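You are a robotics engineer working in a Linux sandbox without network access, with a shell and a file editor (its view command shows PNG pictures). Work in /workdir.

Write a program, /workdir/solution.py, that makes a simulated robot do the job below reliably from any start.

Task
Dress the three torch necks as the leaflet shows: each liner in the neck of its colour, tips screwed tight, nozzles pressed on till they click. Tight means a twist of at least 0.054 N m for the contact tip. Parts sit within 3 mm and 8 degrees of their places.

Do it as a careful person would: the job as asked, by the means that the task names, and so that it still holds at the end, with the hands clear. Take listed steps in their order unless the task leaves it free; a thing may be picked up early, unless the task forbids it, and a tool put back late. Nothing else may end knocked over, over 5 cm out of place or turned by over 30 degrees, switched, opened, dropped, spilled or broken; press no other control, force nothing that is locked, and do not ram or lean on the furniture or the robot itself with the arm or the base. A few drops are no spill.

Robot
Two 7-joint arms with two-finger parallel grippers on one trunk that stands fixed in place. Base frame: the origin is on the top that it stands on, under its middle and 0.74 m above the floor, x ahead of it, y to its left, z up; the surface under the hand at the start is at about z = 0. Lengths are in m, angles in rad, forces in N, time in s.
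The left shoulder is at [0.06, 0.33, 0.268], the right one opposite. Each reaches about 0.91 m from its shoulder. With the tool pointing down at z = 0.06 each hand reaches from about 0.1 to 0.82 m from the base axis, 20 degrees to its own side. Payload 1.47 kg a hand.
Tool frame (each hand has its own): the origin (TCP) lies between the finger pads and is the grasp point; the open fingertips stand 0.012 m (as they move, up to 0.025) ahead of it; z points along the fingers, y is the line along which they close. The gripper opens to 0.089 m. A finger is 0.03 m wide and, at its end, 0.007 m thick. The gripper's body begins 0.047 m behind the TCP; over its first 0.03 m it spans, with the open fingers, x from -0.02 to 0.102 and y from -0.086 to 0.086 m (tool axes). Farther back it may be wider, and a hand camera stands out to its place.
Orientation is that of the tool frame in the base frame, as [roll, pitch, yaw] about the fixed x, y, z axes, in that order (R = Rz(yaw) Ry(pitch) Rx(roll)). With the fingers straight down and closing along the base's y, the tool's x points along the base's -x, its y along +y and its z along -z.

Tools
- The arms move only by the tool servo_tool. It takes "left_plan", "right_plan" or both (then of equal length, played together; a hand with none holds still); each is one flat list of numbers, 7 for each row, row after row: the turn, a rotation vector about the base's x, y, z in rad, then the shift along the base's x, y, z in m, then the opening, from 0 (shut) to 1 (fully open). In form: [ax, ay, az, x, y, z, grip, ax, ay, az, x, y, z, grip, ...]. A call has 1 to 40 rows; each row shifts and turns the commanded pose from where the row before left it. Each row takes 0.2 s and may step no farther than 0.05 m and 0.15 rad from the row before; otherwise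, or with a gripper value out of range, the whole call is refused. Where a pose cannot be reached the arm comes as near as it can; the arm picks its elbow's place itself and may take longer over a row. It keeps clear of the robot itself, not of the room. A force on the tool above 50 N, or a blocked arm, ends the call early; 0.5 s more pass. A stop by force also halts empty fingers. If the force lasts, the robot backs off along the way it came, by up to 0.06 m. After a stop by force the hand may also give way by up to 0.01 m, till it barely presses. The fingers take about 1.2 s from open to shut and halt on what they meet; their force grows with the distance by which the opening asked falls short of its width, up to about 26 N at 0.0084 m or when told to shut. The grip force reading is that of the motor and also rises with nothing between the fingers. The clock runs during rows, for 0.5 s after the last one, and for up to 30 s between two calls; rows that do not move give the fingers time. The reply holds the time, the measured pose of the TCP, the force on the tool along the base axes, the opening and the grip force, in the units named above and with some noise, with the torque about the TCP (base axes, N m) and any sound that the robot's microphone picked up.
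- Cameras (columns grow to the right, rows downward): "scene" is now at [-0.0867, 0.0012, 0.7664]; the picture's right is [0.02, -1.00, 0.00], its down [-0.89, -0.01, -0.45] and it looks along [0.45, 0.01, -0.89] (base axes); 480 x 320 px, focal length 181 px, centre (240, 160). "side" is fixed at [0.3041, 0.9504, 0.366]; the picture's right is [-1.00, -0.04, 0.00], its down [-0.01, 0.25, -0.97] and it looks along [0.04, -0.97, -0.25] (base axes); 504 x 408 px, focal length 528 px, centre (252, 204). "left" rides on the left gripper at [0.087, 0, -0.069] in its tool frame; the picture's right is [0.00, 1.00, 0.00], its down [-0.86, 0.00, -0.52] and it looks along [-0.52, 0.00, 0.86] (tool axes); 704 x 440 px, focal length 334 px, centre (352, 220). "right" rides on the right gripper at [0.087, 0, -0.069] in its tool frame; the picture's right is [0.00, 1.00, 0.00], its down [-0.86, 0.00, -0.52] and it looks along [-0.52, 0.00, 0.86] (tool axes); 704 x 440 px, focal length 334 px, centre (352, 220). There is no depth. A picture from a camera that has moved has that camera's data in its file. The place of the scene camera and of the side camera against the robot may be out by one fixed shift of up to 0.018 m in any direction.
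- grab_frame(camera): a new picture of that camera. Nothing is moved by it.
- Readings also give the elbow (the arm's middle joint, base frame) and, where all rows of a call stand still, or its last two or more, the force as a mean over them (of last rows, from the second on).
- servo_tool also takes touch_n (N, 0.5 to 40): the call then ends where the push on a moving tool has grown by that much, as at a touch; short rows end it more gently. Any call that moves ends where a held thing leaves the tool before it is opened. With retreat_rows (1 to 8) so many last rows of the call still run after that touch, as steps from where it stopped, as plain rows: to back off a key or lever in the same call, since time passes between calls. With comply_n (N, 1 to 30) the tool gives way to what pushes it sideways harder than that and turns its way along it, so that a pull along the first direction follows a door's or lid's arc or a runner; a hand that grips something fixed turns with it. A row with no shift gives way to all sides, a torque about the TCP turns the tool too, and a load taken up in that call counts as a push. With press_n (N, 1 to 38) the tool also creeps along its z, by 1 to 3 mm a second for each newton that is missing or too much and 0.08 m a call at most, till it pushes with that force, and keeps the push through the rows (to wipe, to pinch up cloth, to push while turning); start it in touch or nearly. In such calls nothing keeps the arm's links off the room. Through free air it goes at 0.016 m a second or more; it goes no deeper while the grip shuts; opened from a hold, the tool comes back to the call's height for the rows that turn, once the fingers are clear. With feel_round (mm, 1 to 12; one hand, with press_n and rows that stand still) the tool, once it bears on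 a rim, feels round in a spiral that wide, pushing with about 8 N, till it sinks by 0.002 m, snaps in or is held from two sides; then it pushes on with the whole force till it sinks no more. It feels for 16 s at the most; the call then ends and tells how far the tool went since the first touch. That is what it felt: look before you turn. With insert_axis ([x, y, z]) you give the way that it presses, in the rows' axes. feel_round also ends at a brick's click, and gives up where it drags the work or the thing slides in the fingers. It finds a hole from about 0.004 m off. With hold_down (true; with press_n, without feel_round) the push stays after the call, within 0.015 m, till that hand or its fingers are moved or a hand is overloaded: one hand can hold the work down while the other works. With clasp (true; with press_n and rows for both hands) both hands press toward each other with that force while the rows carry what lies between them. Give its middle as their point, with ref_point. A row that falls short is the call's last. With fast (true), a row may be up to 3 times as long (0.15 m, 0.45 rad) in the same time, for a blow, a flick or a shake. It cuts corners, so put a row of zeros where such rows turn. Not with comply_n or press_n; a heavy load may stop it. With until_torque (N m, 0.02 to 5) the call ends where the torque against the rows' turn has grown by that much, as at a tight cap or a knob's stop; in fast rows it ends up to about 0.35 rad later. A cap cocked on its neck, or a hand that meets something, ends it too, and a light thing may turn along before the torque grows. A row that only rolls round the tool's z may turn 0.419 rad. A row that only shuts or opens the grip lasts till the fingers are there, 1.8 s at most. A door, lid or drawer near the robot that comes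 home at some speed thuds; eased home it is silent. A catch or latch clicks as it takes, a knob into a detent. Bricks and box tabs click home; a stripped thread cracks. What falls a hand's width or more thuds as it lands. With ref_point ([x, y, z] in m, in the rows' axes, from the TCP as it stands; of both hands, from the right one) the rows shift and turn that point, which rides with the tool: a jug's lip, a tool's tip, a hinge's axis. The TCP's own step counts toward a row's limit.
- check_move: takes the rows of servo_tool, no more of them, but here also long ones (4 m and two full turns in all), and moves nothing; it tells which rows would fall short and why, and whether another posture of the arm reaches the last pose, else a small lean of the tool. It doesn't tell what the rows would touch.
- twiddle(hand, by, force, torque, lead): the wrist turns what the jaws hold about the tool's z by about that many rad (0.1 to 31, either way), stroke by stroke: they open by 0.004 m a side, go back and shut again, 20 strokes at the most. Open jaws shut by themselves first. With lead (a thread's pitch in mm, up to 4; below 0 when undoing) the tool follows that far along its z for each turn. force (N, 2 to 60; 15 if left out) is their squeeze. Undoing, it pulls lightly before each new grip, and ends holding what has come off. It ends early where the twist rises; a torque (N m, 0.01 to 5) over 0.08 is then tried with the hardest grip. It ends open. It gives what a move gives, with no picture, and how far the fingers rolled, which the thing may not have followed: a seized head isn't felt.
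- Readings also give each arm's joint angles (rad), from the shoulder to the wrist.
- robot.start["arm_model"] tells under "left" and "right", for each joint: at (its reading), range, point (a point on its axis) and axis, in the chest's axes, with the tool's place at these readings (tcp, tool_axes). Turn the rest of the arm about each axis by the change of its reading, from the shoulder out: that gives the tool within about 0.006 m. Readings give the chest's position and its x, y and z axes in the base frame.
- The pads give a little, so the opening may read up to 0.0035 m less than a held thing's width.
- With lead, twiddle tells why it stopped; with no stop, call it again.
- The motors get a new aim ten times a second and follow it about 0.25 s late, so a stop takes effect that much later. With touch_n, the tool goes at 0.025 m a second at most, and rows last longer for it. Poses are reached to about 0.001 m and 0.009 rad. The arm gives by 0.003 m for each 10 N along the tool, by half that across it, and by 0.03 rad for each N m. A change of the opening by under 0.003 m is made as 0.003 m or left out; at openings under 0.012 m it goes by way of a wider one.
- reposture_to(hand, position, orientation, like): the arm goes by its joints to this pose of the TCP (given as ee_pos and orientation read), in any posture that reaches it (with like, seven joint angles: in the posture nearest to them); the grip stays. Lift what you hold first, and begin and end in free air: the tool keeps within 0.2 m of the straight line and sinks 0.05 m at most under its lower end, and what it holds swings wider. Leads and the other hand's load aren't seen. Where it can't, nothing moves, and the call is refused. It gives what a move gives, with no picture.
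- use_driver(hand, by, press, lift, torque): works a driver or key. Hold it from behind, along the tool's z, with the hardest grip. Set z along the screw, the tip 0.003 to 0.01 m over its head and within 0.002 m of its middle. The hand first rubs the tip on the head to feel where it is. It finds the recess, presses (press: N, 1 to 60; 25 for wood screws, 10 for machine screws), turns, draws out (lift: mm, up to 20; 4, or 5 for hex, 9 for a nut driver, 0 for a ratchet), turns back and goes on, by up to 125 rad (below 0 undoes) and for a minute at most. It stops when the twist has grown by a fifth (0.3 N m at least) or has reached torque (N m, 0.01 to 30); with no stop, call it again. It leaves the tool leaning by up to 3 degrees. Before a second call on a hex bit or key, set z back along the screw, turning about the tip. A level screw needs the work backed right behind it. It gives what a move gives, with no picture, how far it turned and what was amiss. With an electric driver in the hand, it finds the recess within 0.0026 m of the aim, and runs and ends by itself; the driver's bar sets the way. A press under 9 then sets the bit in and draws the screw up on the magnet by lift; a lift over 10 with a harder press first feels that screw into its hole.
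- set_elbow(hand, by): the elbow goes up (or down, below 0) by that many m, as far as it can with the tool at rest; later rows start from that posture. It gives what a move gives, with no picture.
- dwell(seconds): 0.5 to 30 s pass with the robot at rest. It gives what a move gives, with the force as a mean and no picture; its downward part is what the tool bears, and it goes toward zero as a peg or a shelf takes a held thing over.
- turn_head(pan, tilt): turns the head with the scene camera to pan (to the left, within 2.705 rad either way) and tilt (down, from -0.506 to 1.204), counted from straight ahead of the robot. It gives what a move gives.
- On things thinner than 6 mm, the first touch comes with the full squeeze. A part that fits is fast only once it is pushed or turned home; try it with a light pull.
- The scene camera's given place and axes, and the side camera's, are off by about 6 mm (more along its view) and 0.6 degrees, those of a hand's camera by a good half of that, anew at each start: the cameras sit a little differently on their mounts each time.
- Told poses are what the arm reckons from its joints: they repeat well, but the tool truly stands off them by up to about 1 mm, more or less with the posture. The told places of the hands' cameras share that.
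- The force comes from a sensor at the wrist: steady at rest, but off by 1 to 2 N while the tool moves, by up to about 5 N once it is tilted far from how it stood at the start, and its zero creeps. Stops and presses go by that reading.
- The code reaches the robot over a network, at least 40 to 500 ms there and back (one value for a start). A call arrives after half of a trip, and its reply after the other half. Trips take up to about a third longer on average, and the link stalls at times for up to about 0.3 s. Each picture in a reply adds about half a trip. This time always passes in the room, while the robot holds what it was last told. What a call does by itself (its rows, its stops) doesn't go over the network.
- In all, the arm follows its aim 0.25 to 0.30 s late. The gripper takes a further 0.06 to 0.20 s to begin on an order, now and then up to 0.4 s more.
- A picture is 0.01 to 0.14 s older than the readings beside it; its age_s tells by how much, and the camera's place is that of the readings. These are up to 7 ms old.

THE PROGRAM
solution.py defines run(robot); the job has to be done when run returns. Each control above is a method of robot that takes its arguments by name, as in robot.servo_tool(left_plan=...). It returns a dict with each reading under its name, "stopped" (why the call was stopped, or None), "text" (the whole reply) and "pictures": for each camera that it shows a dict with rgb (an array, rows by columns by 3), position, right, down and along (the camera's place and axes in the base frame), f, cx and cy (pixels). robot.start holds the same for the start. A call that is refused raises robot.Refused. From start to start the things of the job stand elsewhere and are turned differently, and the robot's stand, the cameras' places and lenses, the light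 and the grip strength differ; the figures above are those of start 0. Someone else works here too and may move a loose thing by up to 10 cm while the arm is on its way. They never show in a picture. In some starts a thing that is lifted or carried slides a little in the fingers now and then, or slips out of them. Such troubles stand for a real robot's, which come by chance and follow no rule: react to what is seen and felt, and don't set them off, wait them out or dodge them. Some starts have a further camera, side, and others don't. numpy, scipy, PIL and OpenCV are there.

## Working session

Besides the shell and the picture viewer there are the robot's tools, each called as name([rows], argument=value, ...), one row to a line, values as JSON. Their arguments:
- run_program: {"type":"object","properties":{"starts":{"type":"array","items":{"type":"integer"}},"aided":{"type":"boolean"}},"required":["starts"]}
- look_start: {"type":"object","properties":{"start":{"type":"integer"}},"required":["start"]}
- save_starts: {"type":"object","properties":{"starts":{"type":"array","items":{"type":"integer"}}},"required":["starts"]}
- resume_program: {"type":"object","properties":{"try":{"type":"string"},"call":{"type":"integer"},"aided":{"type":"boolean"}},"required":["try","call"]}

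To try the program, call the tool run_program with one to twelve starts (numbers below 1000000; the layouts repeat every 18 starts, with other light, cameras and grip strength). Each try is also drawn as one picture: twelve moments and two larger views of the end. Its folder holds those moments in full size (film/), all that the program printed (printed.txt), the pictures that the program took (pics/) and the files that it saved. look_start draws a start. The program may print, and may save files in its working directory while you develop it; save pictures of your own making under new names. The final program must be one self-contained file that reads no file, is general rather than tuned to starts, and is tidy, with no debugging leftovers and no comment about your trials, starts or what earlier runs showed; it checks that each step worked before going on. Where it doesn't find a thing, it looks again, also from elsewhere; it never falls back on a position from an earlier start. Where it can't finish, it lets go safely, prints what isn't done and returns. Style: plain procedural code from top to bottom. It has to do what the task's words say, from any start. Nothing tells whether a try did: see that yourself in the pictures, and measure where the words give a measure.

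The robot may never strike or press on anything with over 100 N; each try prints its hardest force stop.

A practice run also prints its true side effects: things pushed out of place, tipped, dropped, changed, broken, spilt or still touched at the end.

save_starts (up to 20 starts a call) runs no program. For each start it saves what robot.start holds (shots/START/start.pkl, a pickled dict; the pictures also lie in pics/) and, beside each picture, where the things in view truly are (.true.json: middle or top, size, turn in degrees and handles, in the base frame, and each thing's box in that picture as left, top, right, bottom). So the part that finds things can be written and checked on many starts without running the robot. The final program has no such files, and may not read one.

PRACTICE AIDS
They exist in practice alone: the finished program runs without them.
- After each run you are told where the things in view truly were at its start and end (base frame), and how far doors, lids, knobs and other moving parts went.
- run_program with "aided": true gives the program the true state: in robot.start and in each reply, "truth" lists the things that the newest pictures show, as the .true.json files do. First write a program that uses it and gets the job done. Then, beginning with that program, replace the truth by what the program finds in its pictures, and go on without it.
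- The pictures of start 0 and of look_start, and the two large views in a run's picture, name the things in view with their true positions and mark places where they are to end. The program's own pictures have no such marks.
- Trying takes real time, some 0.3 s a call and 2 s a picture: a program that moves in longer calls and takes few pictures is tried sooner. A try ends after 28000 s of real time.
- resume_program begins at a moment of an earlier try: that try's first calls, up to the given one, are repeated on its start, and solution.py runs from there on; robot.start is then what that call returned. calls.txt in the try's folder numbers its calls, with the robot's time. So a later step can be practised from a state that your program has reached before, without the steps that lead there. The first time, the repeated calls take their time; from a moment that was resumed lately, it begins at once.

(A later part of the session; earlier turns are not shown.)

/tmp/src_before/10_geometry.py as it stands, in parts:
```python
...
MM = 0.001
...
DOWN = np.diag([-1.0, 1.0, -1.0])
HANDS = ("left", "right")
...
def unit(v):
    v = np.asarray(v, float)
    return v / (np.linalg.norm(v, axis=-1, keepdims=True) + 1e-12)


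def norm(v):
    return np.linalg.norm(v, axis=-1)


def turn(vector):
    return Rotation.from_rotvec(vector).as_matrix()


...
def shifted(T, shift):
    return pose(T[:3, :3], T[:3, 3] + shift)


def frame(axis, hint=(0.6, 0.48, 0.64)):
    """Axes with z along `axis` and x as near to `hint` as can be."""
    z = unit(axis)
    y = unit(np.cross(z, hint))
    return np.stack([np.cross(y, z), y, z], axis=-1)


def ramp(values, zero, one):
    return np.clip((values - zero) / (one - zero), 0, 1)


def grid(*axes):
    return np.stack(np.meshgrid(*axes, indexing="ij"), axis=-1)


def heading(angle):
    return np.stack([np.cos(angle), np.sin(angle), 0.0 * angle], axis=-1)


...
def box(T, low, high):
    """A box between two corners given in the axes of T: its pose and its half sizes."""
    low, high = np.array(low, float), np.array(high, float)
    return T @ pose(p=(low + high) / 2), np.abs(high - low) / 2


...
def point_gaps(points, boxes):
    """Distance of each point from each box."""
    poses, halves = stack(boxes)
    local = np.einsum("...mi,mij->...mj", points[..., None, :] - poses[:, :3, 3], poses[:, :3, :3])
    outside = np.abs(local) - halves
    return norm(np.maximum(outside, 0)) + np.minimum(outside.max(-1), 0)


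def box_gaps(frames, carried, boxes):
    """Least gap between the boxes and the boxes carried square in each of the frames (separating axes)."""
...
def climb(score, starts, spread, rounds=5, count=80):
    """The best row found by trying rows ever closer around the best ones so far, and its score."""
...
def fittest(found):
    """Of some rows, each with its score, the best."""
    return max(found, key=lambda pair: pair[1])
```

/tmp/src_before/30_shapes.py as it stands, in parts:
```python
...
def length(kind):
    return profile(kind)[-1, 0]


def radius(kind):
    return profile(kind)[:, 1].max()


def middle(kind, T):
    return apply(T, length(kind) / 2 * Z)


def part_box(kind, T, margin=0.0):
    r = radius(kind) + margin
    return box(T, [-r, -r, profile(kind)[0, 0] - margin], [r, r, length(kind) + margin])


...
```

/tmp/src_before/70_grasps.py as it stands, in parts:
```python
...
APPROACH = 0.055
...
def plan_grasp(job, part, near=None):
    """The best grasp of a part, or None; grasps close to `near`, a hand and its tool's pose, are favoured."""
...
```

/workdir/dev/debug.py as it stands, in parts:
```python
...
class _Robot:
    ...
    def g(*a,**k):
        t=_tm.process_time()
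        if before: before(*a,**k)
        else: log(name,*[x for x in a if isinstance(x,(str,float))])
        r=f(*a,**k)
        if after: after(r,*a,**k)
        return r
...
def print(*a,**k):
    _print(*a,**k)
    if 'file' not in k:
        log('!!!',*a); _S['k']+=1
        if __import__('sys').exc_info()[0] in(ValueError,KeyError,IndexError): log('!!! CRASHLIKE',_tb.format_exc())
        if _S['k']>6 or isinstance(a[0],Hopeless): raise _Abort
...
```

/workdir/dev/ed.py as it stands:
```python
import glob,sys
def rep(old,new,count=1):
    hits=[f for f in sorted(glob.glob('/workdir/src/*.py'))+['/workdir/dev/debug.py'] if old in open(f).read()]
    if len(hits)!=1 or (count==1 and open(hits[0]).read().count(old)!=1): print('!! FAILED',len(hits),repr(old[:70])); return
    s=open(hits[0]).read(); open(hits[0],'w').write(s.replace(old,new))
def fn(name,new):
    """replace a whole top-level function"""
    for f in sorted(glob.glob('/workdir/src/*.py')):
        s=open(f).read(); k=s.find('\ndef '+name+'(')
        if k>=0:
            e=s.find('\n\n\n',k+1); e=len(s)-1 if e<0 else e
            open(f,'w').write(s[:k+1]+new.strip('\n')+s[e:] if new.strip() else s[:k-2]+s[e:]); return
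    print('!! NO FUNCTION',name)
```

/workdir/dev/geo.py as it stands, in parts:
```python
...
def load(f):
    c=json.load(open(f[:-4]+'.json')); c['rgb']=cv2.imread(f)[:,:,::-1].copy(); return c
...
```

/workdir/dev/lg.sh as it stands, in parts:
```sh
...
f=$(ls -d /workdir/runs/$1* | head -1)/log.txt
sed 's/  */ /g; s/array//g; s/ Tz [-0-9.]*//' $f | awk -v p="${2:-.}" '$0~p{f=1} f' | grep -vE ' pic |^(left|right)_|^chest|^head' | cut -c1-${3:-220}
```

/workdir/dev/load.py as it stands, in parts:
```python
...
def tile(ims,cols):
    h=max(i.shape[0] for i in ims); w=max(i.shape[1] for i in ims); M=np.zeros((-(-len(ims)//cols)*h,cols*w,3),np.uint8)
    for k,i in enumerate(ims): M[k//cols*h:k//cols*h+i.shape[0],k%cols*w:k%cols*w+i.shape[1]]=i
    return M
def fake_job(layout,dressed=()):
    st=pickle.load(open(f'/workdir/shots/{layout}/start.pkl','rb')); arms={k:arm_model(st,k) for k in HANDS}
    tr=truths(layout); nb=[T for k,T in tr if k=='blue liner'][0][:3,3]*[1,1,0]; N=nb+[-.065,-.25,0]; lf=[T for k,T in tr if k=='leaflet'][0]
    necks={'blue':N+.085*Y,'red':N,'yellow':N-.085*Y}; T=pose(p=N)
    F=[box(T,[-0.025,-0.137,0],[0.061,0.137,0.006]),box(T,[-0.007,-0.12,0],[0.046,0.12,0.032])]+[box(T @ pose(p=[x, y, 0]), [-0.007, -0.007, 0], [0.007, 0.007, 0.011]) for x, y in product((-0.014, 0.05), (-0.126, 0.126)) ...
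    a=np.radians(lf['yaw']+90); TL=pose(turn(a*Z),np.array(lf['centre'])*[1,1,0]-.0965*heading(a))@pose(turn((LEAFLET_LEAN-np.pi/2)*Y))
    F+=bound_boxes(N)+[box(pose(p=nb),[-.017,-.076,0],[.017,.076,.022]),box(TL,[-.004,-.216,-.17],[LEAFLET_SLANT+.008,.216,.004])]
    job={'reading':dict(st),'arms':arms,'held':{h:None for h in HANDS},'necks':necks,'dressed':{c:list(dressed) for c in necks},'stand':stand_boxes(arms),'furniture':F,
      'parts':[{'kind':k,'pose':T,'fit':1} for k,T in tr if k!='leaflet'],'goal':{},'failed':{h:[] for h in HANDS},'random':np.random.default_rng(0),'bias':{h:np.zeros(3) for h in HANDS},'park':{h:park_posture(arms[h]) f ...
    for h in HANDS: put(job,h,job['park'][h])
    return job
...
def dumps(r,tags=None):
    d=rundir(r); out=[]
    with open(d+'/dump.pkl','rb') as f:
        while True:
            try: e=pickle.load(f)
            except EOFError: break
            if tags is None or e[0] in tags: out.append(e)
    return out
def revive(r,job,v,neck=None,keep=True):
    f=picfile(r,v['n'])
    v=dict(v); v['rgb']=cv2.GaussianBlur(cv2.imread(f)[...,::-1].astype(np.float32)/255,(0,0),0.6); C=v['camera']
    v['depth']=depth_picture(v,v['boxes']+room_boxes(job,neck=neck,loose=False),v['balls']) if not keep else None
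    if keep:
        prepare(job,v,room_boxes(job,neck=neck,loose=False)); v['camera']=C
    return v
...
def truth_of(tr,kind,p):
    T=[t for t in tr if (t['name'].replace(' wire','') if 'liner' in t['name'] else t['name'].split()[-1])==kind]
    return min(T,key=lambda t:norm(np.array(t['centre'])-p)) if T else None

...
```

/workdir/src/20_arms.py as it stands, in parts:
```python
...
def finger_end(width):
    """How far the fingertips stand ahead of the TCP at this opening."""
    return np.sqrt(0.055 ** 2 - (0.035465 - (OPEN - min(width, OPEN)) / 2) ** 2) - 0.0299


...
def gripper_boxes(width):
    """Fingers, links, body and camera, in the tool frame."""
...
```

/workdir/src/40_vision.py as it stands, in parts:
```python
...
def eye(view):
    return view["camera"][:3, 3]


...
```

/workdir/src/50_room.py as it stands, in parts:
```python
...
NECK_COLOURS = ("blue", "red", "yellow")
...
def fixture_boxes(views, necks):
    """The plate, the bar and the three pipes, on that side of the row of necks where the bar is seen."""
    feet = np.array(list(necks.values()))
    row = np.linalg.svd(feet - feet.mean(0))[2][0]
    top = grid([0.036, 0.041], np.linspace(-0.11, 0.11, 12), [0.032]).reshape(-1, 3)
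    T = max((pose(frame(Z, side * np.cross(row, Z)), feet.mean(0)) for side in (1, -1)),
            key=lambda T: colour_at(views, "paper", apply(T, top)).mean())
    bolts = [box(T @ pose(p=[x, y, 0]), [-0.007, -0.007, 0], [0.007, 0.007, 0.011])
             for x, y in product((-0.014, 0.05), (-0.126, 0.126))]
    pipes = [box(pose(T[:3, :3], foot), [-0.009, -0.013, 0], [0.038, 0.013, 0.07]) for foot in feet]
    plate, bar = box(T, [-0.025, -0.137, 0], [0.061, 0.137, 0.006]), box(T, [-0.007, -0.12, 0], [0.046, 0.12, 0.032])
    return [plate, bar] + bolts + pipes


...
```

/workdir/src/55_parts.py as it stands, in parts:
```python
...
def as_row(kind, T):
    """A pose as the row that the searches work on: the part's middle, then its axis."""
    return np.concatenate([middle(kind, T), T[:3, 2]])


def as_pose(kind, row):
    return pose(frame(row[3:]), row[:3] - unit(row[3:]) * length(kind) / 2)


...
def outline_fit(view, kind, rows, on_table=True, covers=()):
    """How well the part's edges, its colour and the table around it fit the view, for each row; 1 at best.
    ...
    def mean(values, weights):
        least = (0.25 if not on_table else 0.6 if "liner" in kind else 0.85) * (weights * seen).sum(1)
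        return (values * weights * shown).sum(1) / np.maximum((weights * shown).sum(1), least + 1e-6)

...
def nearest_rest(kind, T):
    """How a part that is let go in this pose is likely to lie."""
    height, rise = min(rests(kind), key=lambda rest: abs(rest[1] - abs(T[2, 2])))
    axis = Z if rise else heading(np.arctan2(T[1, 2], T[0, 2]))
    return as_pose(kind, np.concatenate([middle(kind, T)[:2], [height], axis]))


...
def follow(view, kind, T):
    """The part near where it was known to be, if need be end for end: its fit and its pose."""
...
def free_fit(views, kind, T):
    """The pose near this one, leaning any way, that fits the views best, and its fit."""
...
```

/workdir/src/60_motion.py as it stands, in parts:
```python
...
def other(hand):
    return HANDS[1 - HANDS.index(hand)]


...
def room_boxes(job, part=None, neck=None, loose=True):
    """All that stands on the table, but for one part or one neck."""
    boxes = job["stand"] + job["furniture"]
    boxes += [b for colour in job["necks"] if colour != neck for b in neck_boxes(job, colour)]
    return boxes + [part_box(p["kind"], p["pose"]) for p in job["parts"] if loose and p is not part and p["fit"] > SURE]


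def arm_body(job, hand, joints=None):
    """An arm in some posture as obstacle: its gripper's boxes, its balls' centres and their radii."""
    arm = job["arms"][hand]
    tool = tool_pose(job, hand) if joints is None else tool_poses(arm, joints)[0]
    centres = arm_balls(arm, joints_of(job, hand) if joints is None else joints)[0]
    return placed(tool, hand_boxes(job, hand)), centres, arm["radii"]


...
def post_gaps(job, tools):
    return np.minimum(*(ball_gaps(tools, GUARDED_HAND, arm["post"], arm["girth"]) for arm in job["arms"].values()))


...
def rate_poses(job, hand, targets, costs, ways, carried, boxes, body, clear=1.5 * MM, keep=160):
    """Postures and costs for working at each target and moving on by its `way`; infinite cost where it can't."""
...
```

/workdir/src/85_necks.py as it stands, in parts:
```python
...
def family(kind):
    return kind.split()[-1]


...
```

```bash
cd /workdir && show(){ echo "== $1 $2"; awk -v a="$2" '$0~a{f=1} f{print} f&&/FAILED/{exit}' runs/$1/log.txt | sed 's/  */ /g; s/array//g' | grep -E "^ (sift|plan|free)|!!!" | cut -c1-150 | head -${3:-7}; }; show 036_start0 'drop ring route .350' ; show 036_start11 'drop yellow liner route'; show 036_start13 'drop red liner neck'; show 036_start2 'drop blue liner route .245';  show 036_start2 'drop tip route .278'; show 036_start4 'drop yellow liner route .212'; show 036_start4 'drop red liner neck .260'; show 036_start9 'drop red liner lift .393'; show 036_start9 'drop tip route .367'; show 036_start7 'drop tip route .376' 14;  show 036_start6 'drop tip lift .275' 12
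```

```text
== 036_start0 drop ring route .350
!!! the ring left the fingers; trying again
!!! the ring isn't to be seen on the red neck
 free fit 0.22 [307.8 -6.1 22.5] [ 1. -0.01 0.02] | truth d=[67.2 3.1 17.5] tilt 180 yaw 142.0 z [0.034, 0.046]
 free fit 0.22 [307.6 -1.8 21.8] [ 1. -0.01 0.02] | truth d=[67.4 -1.2 18.2] tilt 180 yaw 142.0 z [0.034, 0.046]
 free fit 0.18 [309.1 -1.1 18.8] [ 1. -0.02 0.04] | truth d=[65.9 -1.9 21.2] tilt 180 yaw 142.0 z [0.034, 0.046]
 free fit 0.23 [411.7 -4.5 14.2] [-0.9 0. 0.44] | truth d=[-36.7 1.5 25.8] tilt 180 yaw 142.0 z [0.034, 0.046]
 sift 0.64 [374.1 -2.2 38. ] [0. 0. 1.] | truth d=[ 0.9 -0.8 2. ] tilt 180 yaw 142.0 z [0.034, 0.046]
== 036_start11 drop yellow liner route
!!! the yellow liner left the fingers; trying again
!!! the yellow liner isn't to be seen on the red neck
 sift 0.23 [367.9 192.6 24.5] [-0.01 1. 0. ] | truth d=[ -43.9 -273.6 11.5] tilt 90 yaw 14.0 z [0.033, 0.04]
 sift 0.39 [322.9 -80.4 34.5] [-0.24 0.97 0. ] | truth d=[ 1.1 -0.6 1.5] tilt 90 yaw 14.0 z [0.033, 0.04]
 free fit 0.86 [323. -81.5 39.9] [-0.18 0.97 0.15] | truth d=[ 1. 0.5 -3.9] tilt 90 yaw 14.0 z [0.033, 0.04]
 plan yellow liner [323. -82.] ('pass', 'right', 7.4, 'tilt 24')
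 plan yellow liner [326. -82.] ('pass', 'right', 6.9, 'tilt 25')
== 036_start13 drop red liner neck
!!! the red liner left the fingers; trying again
!!! the red liner isn't to be seen on the red neck
!!! the red liner isn't to be seen on the red neck
 free fit 0.34 [262.6 -32.3 23. ] [-0.16 -0.8 0.58] | truth d=[ 2.4 6.3 -13. ] tilt 89 yaw 173.0 z [0.006, 0.015]
 free fit 0.57 [265.9 -16.7 12.5] [-0.16 -0.99 0.03] | truth d=[-0.9 -9.3 -2.5] tilt 89 yaw 173.0 z [0.006, 0.015]
 plan red liner [266. -17.] ('shift', 'right', 9.8, 'tilt 18')
!!! the red liner isn't as it was seen before; trying again
== 036_start2 drop blue liner route .245
!!! the blue liner left the fingers; trying again
!!! the blue liner isn't to be seen on the blue neck
 free fit 0.29 [318.6 112.4 31.5] [ 0.47 -0.62 0.63] | truth d=[-71.6 -73.4 27.5] tilt 0 yaw 16.0 z [0.034, 0.084]
 plan blue liner [191. -51.] ('shift', 'right', 19.7, 'tilt 9')
 plan blue liner [182. 28.] ('fit', 'right', 0.3, 'tilt 0')
!!! the blue liner isn't as it was seen before; trying again
 plan blue liner [191. -51.] ('shift', 'right', 19.6, 'tilt 18')
== 036_start2 drop tip route .278
!!! the tip left the fingers; trying again
!!! the tip isn't to be seen on the red neck
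 free fit 0.10 [ 208.3 -100. 36.3] [-0.06 0.69 0.72] | truth d=[31.7 39. 3.7] tilt 91 yaw 173.0 z [0.031, 0.05]
 free fit 0.06 [195.6 -85. 21. ] [-0.39 0.57 0.72] | truth d=[-36.6 -21. -15. ] tilt 91 yaw -57.0 z [0.0, 0.013]
 sift 0.41 [240. -62.6 38.6] [0.13 0.99 0. ] | truth d=[-0. 1.6 1.4] tilt 91 yaw 173.0 z [0.031, 0.05]
 free fit 0.60 [240.1 -61.6 39. ] [ 0.14 0.99 -0. ] | truth d=[-0.1 0.6 1. ] tilt 91 yaw 173.0 z [0.031, 0.05]
 plan tip [241. -62.] None
== 036_start4 drop yellow liner route .212
== 036_start4 drop red liner neck .260
!!! the red liner left the fingers; trying again
!!! the red liner isn't to be seen on the red neck
!!! the red liner isn't to be seen on the red neck
 free fit 0.27 [231.8 -37.9 33. ] [0.01 1. 0. ] | truth d=[28.2 19.9 26. ] tilt 0 yaw 139.0 z [0.034, 0.084]
 free fit 0.24 [311.6 2.3 29.1] [ 0.14 -0.95 0.29] | truth d=[-51.6 -20.3 29.9] tilt 0 yaw 139.0 z [0.034, 0.084]
 free fit 0.01 [170.4 -89.4 18.9] [0.88 0.21 0.43] | truth d=[89.6 71.4 40.1] tilt 0 yaw 139.0 z [0.034, 0.084]
 sift 0.25 [285.1 55.5 34.5] [0.01 1. 0. ] | truth d=[-25.1 -73.5 24.5] tilt 0 yaw 139.0 z [0.034, 0.084]
== 036_start9 drop red liner lift .393
!!! the red liner left the fingers; trying again
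 sift 0.19 [417.8 229.3 24.5] [-0.05 1. 0. ] | truth d=[ -25.8 -188.3 -14.5] tilt 90 yaw -178.0 z [0.007, 0.014]
 sift 0.52 [391.4 42.3 8.5] [-0.06 1. 0. ] | truth d=[ 0.6 -1.3 1.5] tilt 90 yaw -178.0 z [0.007, 0.014]
 free fit 0.93 [390.8 41.6 7.7] [ 0.06 -0.99 0.08] | truth d=[ 1.2 -0.6 2.3] tilt 90 yaw -178.0 z [0.007, 0.014]
 plan red liner [391. 41.] None
 plan red liner [391. 41.] None
!!! the red liner can't be got at; trying again
== 036_start9 drop tip route .367
!!! the tip left the fingers; trying again
!!! the tip isn't to be seen on the yellow neck
 free fit 0.22 [336.1 80.4 12.8] [ 0.95 0.12 -0.3 ] | truth d=[ 30.9 -26.4 40.2] tilt 0 yaw 18.0 z [0.034, 0.071]
 free fit 0.16 [419.2 69.2 41.1] [ 0.57 -0.13 0.81] | truth d=[-52.2 -15.2 11.9] tilt 0 yaw 18.0 z [0.034, 0.071]
 free fit 0.07 [421. 44.3 21.2] [0.47 0.35 0.81] | truth d=[-54. 9.7 31.8] tilt 0 yaw 18.0 z [0.034, 0.071]
 free fit 0.08 [298.5 62. 19.3] [ 0.46 0.77 -0.45] | truth d=[68.5 -8. 33.7] tilt 0 yaw 18.0 z [0.034, 0.071]
 sift 0.21 [366.6 54.1 50.6] [0. 0. 1.] | truth d=[ 0.4 -0.1 2.4] tilt 0 yaw 18.0 z [0.034, 0.071]
== 036_start7 drop tip route .376
== 036_start6 drop tip lift .275
!!! the tip left the fingers; trying again
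 plan tip [281. 175.] ('pass', 'right', 2.3, 'tilt 0')
 plan tip [282. 175.] ('pass', 'right', 2.1, 'tilt 0')
!!! the tip left the fingers; trying again
 plan tip [331. 143.] None
 plan tip [331. 143.] None
!!! the tip can't be got at; trying again
 free fit 0.47 [330.6 144.1 6.3] [ 0.03 -1. 0.02] 
 plan tip [330. 144.] None
 plan tip [330. 144.] None
!!! the tip can't be got at; trying again
 plan tip [330. 144.] None
```

```bash
cd /workdir && cat > dev/e.py <<'E'
exec(open('/workdir/dev/ed.py').read())
rep('np.linspace(-0.11, 0.11, 12), [0.032])','np.linspace(-0.11, 0.11, 12), [0.034])')
rep('[0.007, 0.007, 0.011])','[0.007, 0.007, 0.013])')
rep('[0.061, 0.137, 0.006]), box(T, [-0.007, -0.12, 0], [0.046, 0.12, 0.032])','[0.061, 0.137, 0.008]), box(T, [-0.007, -0.12, 0], [0.046, 0.12, 0.034])')
s=open('/workdir/src/70_grasps.py').read()
s+='''

def free_slides(job, part):
    """The shifts along its support by which a part would get to where there is more room, and their costs."""
    kind, T, boxes = part["kind"], shifted(part["pose"], 3 * MM * Z), room_boxes(job, part=part)
    slides = np.vstack([size * heading(np.arange(0, 2 * np.pi, np.pi / 24)) for size in (0.025, 0.04, 0.06, 0.09)])
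    path = np.array([shifted(T, share * slide) for slide in slides for share in np.linspace(0, 1, 8)])
    gaps = box_gaps(path, [part_box(kind, np.eye(4))], boxes).reshape(len(slides), -1)
    room = point_gaps((middle(kind, T) + slides) * [1, 1, 0], boxes).min(1)
    costs = 12 * ramp(room, 0.05, -0.03) + 20 * norm(slides)
    free = gaps.min(1) > min(0, gaps[0, 0]) - 2 * MM
    return slides[free], costs[free]


def plan_shove(job, part, count=40000):
    """How to push a part into the open with shut fingers: hand, posture, the tool's first pose and way; or None."""
    kind, T, random = part["kind"], part["pose"], job["random"]
    boxes, carried, (slides, costs) = room_boxes(job, part=part), gripper_boxes(0), free_slides(job, part)
    picks = random.integers(len(slides), size=count)
    along, leans = unit(slides[picks]), random.uniform(0, 1, count)
    tools = np.tile(np.eye(4), (count, 1, 1))
    tools[:, :3, :3] = (turn(leans[:, None] * heading(random.uniform(0, 2 * np.pi, count)))
                        @ frame(-Z, along) @ turn(np.outer(random.integers(4, size=count) * np.pi / 2, Z)))
    corners = grid([-0.016, 0.016], [-0.007, 0.007], [0]).reshape(-1, 3) @ tools[:, :3, :3].transpose(0, 2, 1)
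    aside, offsets = np.cross(Z, along), random.uniform(-1, 1, count)
    ahead, wide, low = ((corners * way[..., None, :]).sum(-1).max(1) for way in (along, aside, -Z))
    rise = np.abs(along @ T[:3, 2])
    behind = rise * length(kind) / 2 + np.sqrt(1 - rise ** 2) * radius(kind) + 4 * MM
    depth = min(radius(kind), length(kind) / 2) * random.uniform(0, 0.7, count)
    tools[:, :3, 3] = (middle(kind, T) - (ahead + behind)[:, None] * along + np.outer(low - depth, Z)
                       + (offsets * (wide + 0.3 * radius(kind)))[:, None] * aside - finger_end(0) * tools[:, :3, 2])
    ways, costs = slides[picks] + 4 * MM * along, costs[picks] + 2 * leans + 2 * offsets ** 2
    for share in (0, 1, 0.5, 0.25, 0.75, 0.12, 0.37, 0.62, 0.87):
        frames = tools.copy()
        frames[:, :3, 3] += share * ways
        clear = (box_gaps(frames, carried, boxes) > 1.5 * MM) & (post_gaps(job, frames) > 3 * MM)
        tools, ways, costs = tools[clear], ways[clear], costs[clear]
    plans = []
    for hand in HANDS:
        body = arm_body(job, other(hand), job["park"][other(hand)])
        rated = rate_poses(job, hand, tools, costs, ways, carried, boxes, body)[1]
        postures, rated = rate_poses(job, hand, tools, rated, -APPROACH * tools[:, :3, 2], carried, boxes, body)
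        plans += [(cost, hand, *plan) for cost, *plan in zip(rated, postures, tools, ways) if np.isfinite(cost)]
    return min(plans, key=lambda plan: plan[0])[1:] if plans else None
'''
open('/workdir/src/70_grasps.py','w').write(s)
E
python3 dev/e.py; sed -i 's/\[0.061,0.137,0.006\]/[0.061,0.137,0.008]/; s/\[0.046,0.12,0.032\]/[0.046,0.12,0.034]/; s/\[0.007, 0.007, 0.011\]/[0.007, 0.007, 0.013]/' dev/load.py
cat > dev/t.py <<'E'
exec(open('/workdir/dev/load.py').read())
cases=[(0,'ring',(35,47,40),None,['liner']),(2,'tip',(-1,38,40.6),83,['liner','ring','diffuser']),(9,'red liner',(51,90,10.5),92,[]),(4,'yellow liner',(17,-141,2.5),1,[]),
(7,'tip',(53,-158,6.6),115,['liner','ring','diffuser']),(6,'tip',(42,243,6.6),90,['liner','ring','diffuser']),(3,'tip',(-215,-230,6.6),15,['liner','ring','diffuser']),(7,'red liner',(68,76,2.5),90,[]),
(9,'tip',(27,-40,52.6),None,['liner','ring','diffuser']),(1,'nozzle',(122,22,27),None,['liner','ring','diffuser','tip'])]
for lay,kind,c,yaw,dr in cases:
    job=fake_job(lay); N=job['necks']['red']
    job['dressed']={col:[(col+' liner') if k=='liner' else k for k in dr] for col in NECK_COLOURS}
    job['parts']=[p for p in job['parts'] if family(p['kind']) not in dr and p['kind']!=kind]
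    part={'kind':kind,'fit':1,'pose':as_pose(kind,np.r_[N+np.array(c)*MM,Z if yaw is None else heading(np.radians(yaw))])}; job['parts'].append(part)
    t=time.time(); g=plan_grasp(job,part); t1=time.time()
    try: s=plan_shove(job,part)
    except ValueError as e: s=None; print(e)
    print(lay,kind,c,'grasp',g and round(g['cost'],1),'shove',s and (s[0],(s[3]*1e3).round(),s[2][:3,2].round(2),s[2][:3,1].round(1)),round(t1-t,1),round(time.time()-t1,1),flush=True)
E
OMP_NUM_THREADS=1 python3 dev/t.py
```

```text
all input arrays must have the same shape
0 ring (35, 47, 40) grasp None shove None 25.3 0.0
all input arrays must have the same shape
2 tip (-1, 38, 40.6) grasp None shove None 16.2 0.0
all input arrays must have the same shape
9 red liner (51, 90, 10.5) grasp None shove None 8.1 0.0
all input arrays must have the same shape
4 yellow liner (17, -141, 2.5) grasp None shove None 3.1 0.0
all input arrays must have the same shape
7 tip (53, -158, 6.6) grasp 2.2 shove None 0.1 0.0
all input arrays must have the same shape
6 tip (42, 243, 6.6) grasp None shove None 3.1 0.0
all input arrays must have the same shape
3 tip (-215, -230, 6.6) grasp 15.8 shove None 2.5 0.0
all input arrays must have the same shape
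7 red liner (68, 76, 2.5) grasp None shove None 3.2 0.0
all input arrays must have the same shape
9 tip (27, -40, 52.6) grasp 1.0 shove None 0.1 0.0
all input arrays must have the same shape
1 nozzle (122, 22, 27) grasp 1.8 shove None 0.3 0.0
```

```bash
cd /workdir && cat > dev/e.py <<'E'
exec(open('/workdir/dev/ed.py').read())
rep('''    tools[:, :3, :3] = (turn(leans[:, None] * heading(random.uniform(0, 2 * np.pi, count)))
                        @ frame(-Z, along) @ turn(np.outer(random.integers(4, size=count) * np.pi / 2, Z)))
''','''    yaws = np.arctan2(along[:, 1], along[:, 0]) + random.integers(4, size=count) * np.pi / 2
    tools[:, :3, :3] = turn(leans[:, None] * heading(random.uniform(0, 2 * np.pi, count))) @ turn(np.outer(yaws, Z)) @ DOWN
''')
E
python3 dev/e.py; OMP_NUM_THREADS=1 python3 dev/t.py; awk '/drop tip route .376/{f=1} f{print} f&&/FAILED/{exit}' runs/036_start7/log.txt | sed 's/  */ /g; s/array//g; s/ Tz [-0-9.]*//' | grep -vE ' pic | repos ' | cut -c1-170 | head -50
```

```text
0 ring (35, 47, 40) grasp None shove ('right', array([ 91., -24.,   0.]), array([-0.49,  0.21, -0.84]), array([ 0.8, -0.2, -0.5])) 24.3 4.6
2 tip (-1, 38, 40.6) grasp None shove ('right', array([23., 18.,  0.]), array([ 0.43, -0.26, -0.87]), array([-0.5,  0.7, -0.5])) 14.9 5.2
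9 red liner (51, 90, 10.5) grasp None shove ('right', array([ -0., -44.,   0.]), array([-0.48, -0.18, -0.86]), array([-0. ,  1. , -0.2])) 7.5 3.5
4 yellow liner (17, -141, 2.5) grasp None shove ('right', array([94.,  0.,  0.]), array([-0.34,  0.73, -0.6 ]), array([ 0.9,  0.2, -0.3])) 2.9 5.2
7 tip (53, -158, 6.6) grasp 2.2 shove ('left', array([63.,  8.,  0.]), array([-0.02,  0.01, -1.  ]), array([-1. , -0.1,  0. ])) 0.1 9.8
6 tip (42, 243, 6.6) grasp None shove ('right', array([ 0., 29.,  0.]), array([ 0.02,  0.02, -1.  ]), array([ 0., -1., -0.])) 3.0 3.9
3 tip (-215, -230, 6.6) grasp 15.8 shove ('left', array([ 55., -32.,   0.]), array([-0.69, -0.19, -0.7 ]), array([ 0.7, -0.6, -0.5])) 2.5 5.9
7 red liner (68, 76, 2.5) grasp None shove ('right', array([ -4., -29.,   0.]), array([-0.25, -0.36, -0.9 ]), array([ 1. , -0.2, -0.2])) 3.2 4.5
9 tip (27, -40, 52.6) grasp 1.0 shove ('left', array([94.,  0.,  0.]), array([-0.06,  0.06, -1.  ]), array([-1. , -0. ,  0.1])) 0.1 5.5
1 nozzle (122, 22, 27) grasp 1.8 shove ('left', array([-24., -91.,   0.]), array([ 0.16,  0.17, -0.97]), array([-1. ,  0.3, -0.1])) 0.3 6.6
```

```bash
cd /workdir && sed -n 896,1035p runs/036_start7/log.txt | sed 's/  */ /g; s/array//g; s/ Tz [-0-9.]*//' | grep -vE ' pic ' | grep -vE 'repos.*e \[[-0-9. ]*\] \[[-0-9. ]*\] $' | cut -c1-260 | head -60
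```

```text
@@ drop tip route [ 376. -118. 107.] rel [ 85. -117. 107.] | truth d=[-31.7 -41.1 6. ] tilt 91 yaw 25.0 z [0.0, 0.013]
 616 servo l 1137.1 [386.1 -88.5 108.7] F [1.4, 1.4, -0.3] w 0.0 e [-0.3 -0.3 -0.6] [-4. -0. -1.] 
!!! the tip left the fingers; trying again
make_safe
 617 servo l 1138.6 [386.1 -88.5 108.7] F [1.5, 1.4, -0.3] w 0.012 e [0. 0. 0.] [0. 0. 0.] 
 618 servo l 1141.0 [386.3 -88. 149.3] F [1.3, 1.8, -0.7] w 0.012 {'touch_n': 15} e [0.2 0.5 0.6] [-0. -1. 1.] 
pick tip
scan [ 376. -118. 0.] 3 0
 621 servo l 1147.3 [446. -99. 185.] F [-0.1, 0.2, -0.9] w 0.0888 e [-0.3 -0.6 -0.2] [1. 1. 0.] 
 part nozzle [ 161.2 -143.8 12.8] yaw 170 rise 0.00 seen 0.48 fit 0.25 | truth d=[-21.2 3.8 0.2] tilt 90 yaw 168.0 z [0.0, 0.026]
 part tip [448. -90.9 6.6] yaw 97 rise 0.00 seen 0.45 fit 0.23 | truth d=[-3. -0.1 -0.6] tilt 91 yaw 9.0 z [-0.003, 0.016]
 part diffuser [ 229. -114.1 10. ] yaw -178 rise 0.00 seen 0.29 fit 0.09 | truth d=[-81. 84.1 -3. ] tilt 180 yaw 171.0 z [0.0, 0.014]
 plan tip [447. -92.] None
 plan tip [447. -92.] None
!!! the tip can't be got at; trying again
make_safe
 625 servo l 1163.2 [ 375.2 -191.4 225.5] F [-0.2, 0.4, -0.9] w 0.0888 {'touch_n': 15} e [0.2 1. 0.2] [0. 0. 0.] 
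pick tip
examine
 636 repos r 1186.2 [431.9 -66.1 190.4] F [-0.3, 0.3, -0.1] w 0.0888 e [ 0.8 -0.4 0.4] [-0. -1. 4.] (([ 0.29, -0. , 0.34, 2.15, -0.03, 0.99, -1.45]), ([ 0.63, -0. , 0. , 2.16, -0.03, 0.99, -1.45])) 
 free fit 0.54 [444.8 -95. 15. ] [-0.12 0.99 -0.06] | truth d=[ 0.2 4. -9. ] tilt 91 yaw 9.0 z [-0.003, 0.016]
 plan tip [445. -95.] ('shift', 'right', 7.7, 'tilt 3')
 639 servo r 1192.8 [430.9 -65.8 124.3] F [-0.1, 0.1, -0.1] w 0.0509 e [-0.2 -0.1 -0.1] [4. 0. 4.] 
 part tip [439.5 -92.6 15. ] yaw 97 rise -0.05 seen 0.54 fit 0.93 | truth d=[ 5.5 1.6 -9. ] tilt 91 yaw 9.0 z [-0.003, 0.016]
 part tip [445.1 -92.1 6.6] yaw 101 rise 0.00 seen 0.53 fit 0.30 | truth d=[-0.1 1.1 -0.6] tilt 91 yaw 9.0 z [-0.003, 0.016]
 plan tip [439. -93.] ('shift', 'right', 6.8, 'tilt 3')
 642 servo r 1197.7 [428. -90.6 79.1] F [0.0, 0.2, 0.0] w 0.0509 e [-0.1 -0.1 0.2] [-5. -1. -5.] 
 644 servo r 1200.6 [428.5 -93.6 34.2] F [-0.2, 0.4, 0.0] w 0.0509 {'touch_n': 5} e [ 0.1 -0.7 0.2] [-2. -2. -5.] 
 645 servo r 1202.4 [428.1 -93.4 34.2] F [-0.1, 0.0, -0.1] w 0.0 e [-0.3 -0.5 0.2] [-2. -2. -5.] 
 646 servo r 1204.2 [428.2 -93.3 34.3] F [-0.1, 0.0, -0.1] w 0.0511 e [-0.2 -0.4 0.3] [-2. -2. -5.] 
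!!! the fingers missed the tip; trying again
make_safe
 647 servo r 1206.8 [428.1 -93.1 73.9] F [0.1, 0.0, 0.0] w 0.0511 {'touch_n': 15} e [-0.1 0.2 -0.4] [0. 0. 0.] 
pick tip
examine
 654 repos r 1224.9 [430.2 -66.3 190.4] F [-0.3, 0.0, 0.0] w 0.0511 e [ 0.9 -1. 0.4] [ 2. 0. -0.] (([ 0.27, -0.01, 0.36, 2.16, -0.03, 0.99, -1.45]), ([ 0.63, -0.01, 0. , 2.16, -0.03, 0.99, -1.44])) 
 656 servo r 1228.7 [428.9 -65.3 124.6] F [-0.1, 0.1, -0.1] w 0.0888 e [-0.4 -0. 0.2] [ 2. 0. -0.] 
 part tip [449.5 -74.7 6.6] yaw 86 rise 0.00 seen 0.57 fit 0.34 | truth d=[-1.5 0.7 -0.6] tilt 91 yaw -1.0 z [-0.003, 0.016]
 free fit 0.57 [446.4 -85.2 18.9] [-0.18 0.16 0.97] | truth d=[ 1.6 11.2 -12.9] tilt 91 yaw -1.0 z [-0.003, 0.016]
 plan tip [439. -93.] ('pass', 'left', 6.0, 'tilt 24')
 plan tip [446. -85.] None
 666 servo l 1273.8 [ 49. 709.9 340.2] F [-0.7, 1.0, -0.2] w 0.0269 e [-0.1 -0.1 0.2] [-2. -2. -2.] 
 668 repos l 1278.3 [197.5 9.1 790.8] F [-3.6, 6.0, 2.6] w 0.0269 e [-1.3 -1.1 0.5] [ 2. -0. 0.] (([-0.02, -0.87, 0.56, 1.48, 0.08, 1.1 , 0.39]), ([-0.41, -1.05, 0.45, 1.45, 0.6 , 1.22, 0.09])) 
!!! the left arm didn't keep to its way; trying again
make_safe
pick tip
 plan tip [439. -93.] ('pass', 'left', 6.5, 'tilt 24')
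 plan tip [446. -85.] None
 part tip [ 346.4 -158.4 6.6] yaw 24 rise 0.00 seen 0.46 fit 1.00 | truth d=[-2.4 -0.6 -0.6] tilt 91 yaw 25.0 z [0.0, 0.013]
 plan tip [448. -82.] ('shift', 'left', 11.0, 'tilt 0')
 part tip [447.8 -82.3 18.9] yaw 138 rise 0.97 seen 0.25 fit 0.71 | truth d=[ 0.2 8.3 -12.9] tilt 91 yaw -1.0 z [-0.003, 0.016]
!!! the tip isn't as it was seen before; trying again
make_safe
 680 servo l 1331.2 [436.8 -84.6 138.1] F [-0.1, 0.8, -0.9] w 0.0269 {'touch_n': 15} e [ 0.3 -0.1 -0.2] [-0. -0. 2.] 
pick tip
 plan tip [451. -74.] None
 plan tip [451. -74.] None
!!! the tip can't be got at; trying again
make_safe
pick tip
```

```bash
cd /workdir && cat > dev/t.py <<'E'
exec(open('/workdir/dev/load.py').read())
def follow2(views, kind, T):
    swivel = 0.05 * (abs(T[2, 2]) < 0.95)
    spread = np.array([2 * MM, 2 * MM, 0, swivel, swivel, 0])
    signs = (1, -1) if swivel and kind in ("tip", "nozzle") else (1,)
    starts = [as_row(kind, T) * [1, 1, 1, k, k, k] for k in signs]
    row, fit = fittest(climb(lambda rows: np.mean([outline_fit(v, kind, rows) for v in views],axis=0), [start], spread, 5, 40) for start in starts)
    return fit, kind, as_pose(kind, row)
for d in sorted(glob.glob('runs/036_*')):
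    r=os.path.basename(d); job=None; trs=[]
    for tag,n,a,tr in dumps(r,['update','free']):
        if tag=='update': job=a[0]; trs=(trs+[tr])[-2:]; continue
        views,kind,T0=a; t=truth_of(sum(trs,[]),kind,middle(kind,T0))
        if not t or norm(np.array(t['centre'])-middle(kind,T0))>.04: continue
        views=[revive(r,job,v) for v in views]
        T,fit=free_fit(views,kind,T0); rs=np.mean([follow(v,kind,T0)[0] for v in views])
        f1,_,U1=follow2(views,kind,T0); f2,_,U2=follow2(views,kind,nearest_rest(kind,T))
        e=lambda U:round(norm(middle(kind,U)-t['centre'])*1e3,1)
        old=rs>fit-.05 and norm(middle(kind,T)-middle(kind,T0))<3*MM
        print(r[9:],n,kind,'z',t['centre'][2],t['tilt'],'| free %.2f'%fit,e(T),'| T0',e(T0),'old' if old else '','joint %.2f'%f1,e(U1),'| rest %.2f'%f2,e(U2),flush=True)
E
OMP_NUM_THREADS=1 timeout 570 python3 dev/t.py
```

```text
0 353 ring z 0.04 180 | free 0.85 0.4 | T0 2.3 old joint 0.76 2.0 | rest 0.01 34.0
0 390 ring z 0.04 180 | free 0.84 0.5 | T0 2.2 old joint 0.76 2.3 | rest 0.01 34.2
0 411 ring z 0.04 180 | free 0.15 38.6 | T0 35.2  joint 0.07 36.3 | rest 0.07 48.7
1 87 red liner z 0.007 80 | free 0.89 5.5 | T0 8.1  joint 0.66 7.7 | rest 0.68 5.5
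1 149 red liner z 0.002 90 | free 0.63 0.5 | T0 1.2 old joint 0.60 0.9 | rest 0.60 0.8
1 442 diffuser z 0.015 180 | free 0.89 1.5 | T0 9.4  joint 0.41 8.7 | rest 0.42 8.1
1 823 nozzle z 0.027 0 | free 0.31 22.8 | T0 22.3 old joint 0.30 23.3 | rest 0.31 22.8
1 835 nozzle z 0.027 0 | free 0.08 17.5 | T0 18.1  joint 0.13 23.7 | rest 0.10 21.1
1 857 nozzle z 0.027 0 | free 0.47 29.6 | T0 28.0  joint 0.45 27.6 | rest 0.46 30.6
1 904 nozzle z 0.027 0 | free 0.13 33.5 | T0 29.6  joint 0.14 36.2 | rest 0.12 32.4
11 66 yellow liner z 0.029 8 | free 0.85 2.3 | T0 2.9  joint 0.45 2.7 | rest 0.45 2.6
11 148 yellow liner z 0.036 90 | free 0.86 4.0 | T0 4.4  joint 0.56 5.9 | rest 0.00 33.5
11 217 yellow liner z 0.036 90 | free 0.90 1.0 | T0 4.8  joint 0.54 4.4 | rest 0.00 33.5
11 247 yellow liner z 0.002 90 | free 0.77 19.1 | T0 3.7  joint 0.49 4.0 | rest 0.03 30.2
11 823 nozzle z 0.013 90 | free 0.68 6.0 | T0 3.7  joint 0.52 4.1 | rest 0.54 4.7
13 128 blue liner z 0.002 90 | free 0.48 18.3 | T0 24.6  joint 0.42 17.3 | rest 0.58 11.7
13 142 blue liner z 0.002 90 | free 0.84 0.4 | T0 1.1 old joint 0.83 0.6 | rest 0.83 0.6
13 272 red liner z 0.01 89 | free 0.34 14.6 | T0 23.4  joint 0.10 23.2 | rest 0.20 19.1
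13 279 red liner z 0.01 89 | free 0.57 9.7 | T0 25.2  joint -0.30 24.2 | rest 0.18 10.1
13 297 red liner z 0.01 89 | free 0.59 5.8 | T0 9.3  joint 0.21 9.3 | rest 0.19 12.7
13 372 red liner z 0.01 90 | free 0.39 25.8 | T0 23.8  joint 0.16 22.7 | rest 0.08 12.7
2 505 ring z 0.014 0 | free 0.72 1.1 | T0 9.3  joint 0.43 8.6 | rest 0.43 8.6
2 781 tip z 0.04 91 | free 0.60 1.2 | T0 1.7 old joint 0.58 1.7 | rest 0.01 33.6
2 806 tip z 0.04 91 | free 0.65 0.8 | T0 1.4 old joint 0.59 1.8 | rest 0.01 33.7
2 830 tip z 0.04 91 | free 0.57 0.5 | T0 1.7 old joint 0.54 1.5 | rest 0.00 33.4
2 868 tip z 0.04 91 | free 0.62 1.2 | T0 1.7 old joint 0.60 2.0 | rest 0.09 33.9
3 93 blue liner z 0.002 90 | free 0.86 0.7 | T0 0.7 old joint 0.86 0.6 | rest 0.86 0.7
3 762 nozzle z 0.013 90 | free 0.69 0.5 | T0 0.6 old joint 0.68 0.6 | rest 0.68 0.7
4 94 yellow liner z 0.002 90 | free 0.88 1.7 | T0 0.9 old joint 0.85 1.1 | rest 0.86 1.5
4 136 yellow liner z 0.002 90 | free 0.82 1.4 | T0 1.4 old joint 0.81 1.3 | rest 0.81 1.4
4 681 tip z 0.014 91 | free 0.72 0.4 | T0 9.4  joint 0.23 9.4 | rest 0.29 7.5
5 74 yellow liner z 0.033 0 | free 0.72 5.0 | T0 5.9  joint 0.70 4.2 | rest 0.71 4.2
5 130 yellow liner z 0.002 90 | free 0.88 2.0 | T0 3.6 old joint 0.79 1.6 | rest 0.79 1.5
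5 176 yellow liner z 0.002 90 | free 0.81 1.4 | T0 1.4 old joint 0.80 1.3 | rest 0.81 1.3
7 375 ring z 0.006 0 | free 0.88 0.9 | T0 11.4  joint 0.23 7.4 | rest 0.87 0.9
7 556 tip z 0.006 91 | free 0.56 1.2 | T0 0.7 old joint 0.55 0.8 | rest 0.55 0.8
7 638 tip z 0.006 91 | free 0.54 9.8 | T0 2.0  joint 0.50 1.3 | rest 0.50 1.5
7 661 tip z 0.006 91 | free 0.57 17.2 | T0 18.3  joint 0.31 14.9 | rest 0.35 18.6
7 699 tip z 0.006 91 | free 0.51 4.9 | T0 3.5  joint 0.44 1.5 | rest 0.46 1.5
7 770 nozzle z 0.013 90 | free 0.66 1.4 | T0 1.8 old joint 0.63 1.5 | rest 0.63 1.6
9 211 red liner z 0.01 90 | free 0.93 2.7 | T0 1.9 old joint 0.90 1.9 | rest 0.01 8.1
9 243 red liner z 0.01 90 | free 0.93 2.8 | T0 1.7 old joint 0.91 1.7 | rest 0.01 7.7
9 274 red liner z 0.01 90 | free 0.82 2.6 | T0 1.8 old joint 0.82 2.0 | rest 0.01 7.6
9 303 red liner z 0.01 90 | free 0.82 0.9 | T0 1.8 old joint 0.79 1.8 | rest 0.01 8.0
9 777 tip z 0.053 0 | free 0.69 2.2 | T0 2.5 old joint 0.69 2.5 | rest 0.10 34.5
9 1075 nozzle z 0.013 90 | free 0.64 0.7 | T0 0.4 old joint 0.64 0.8 | rest 0.64 0.7
```

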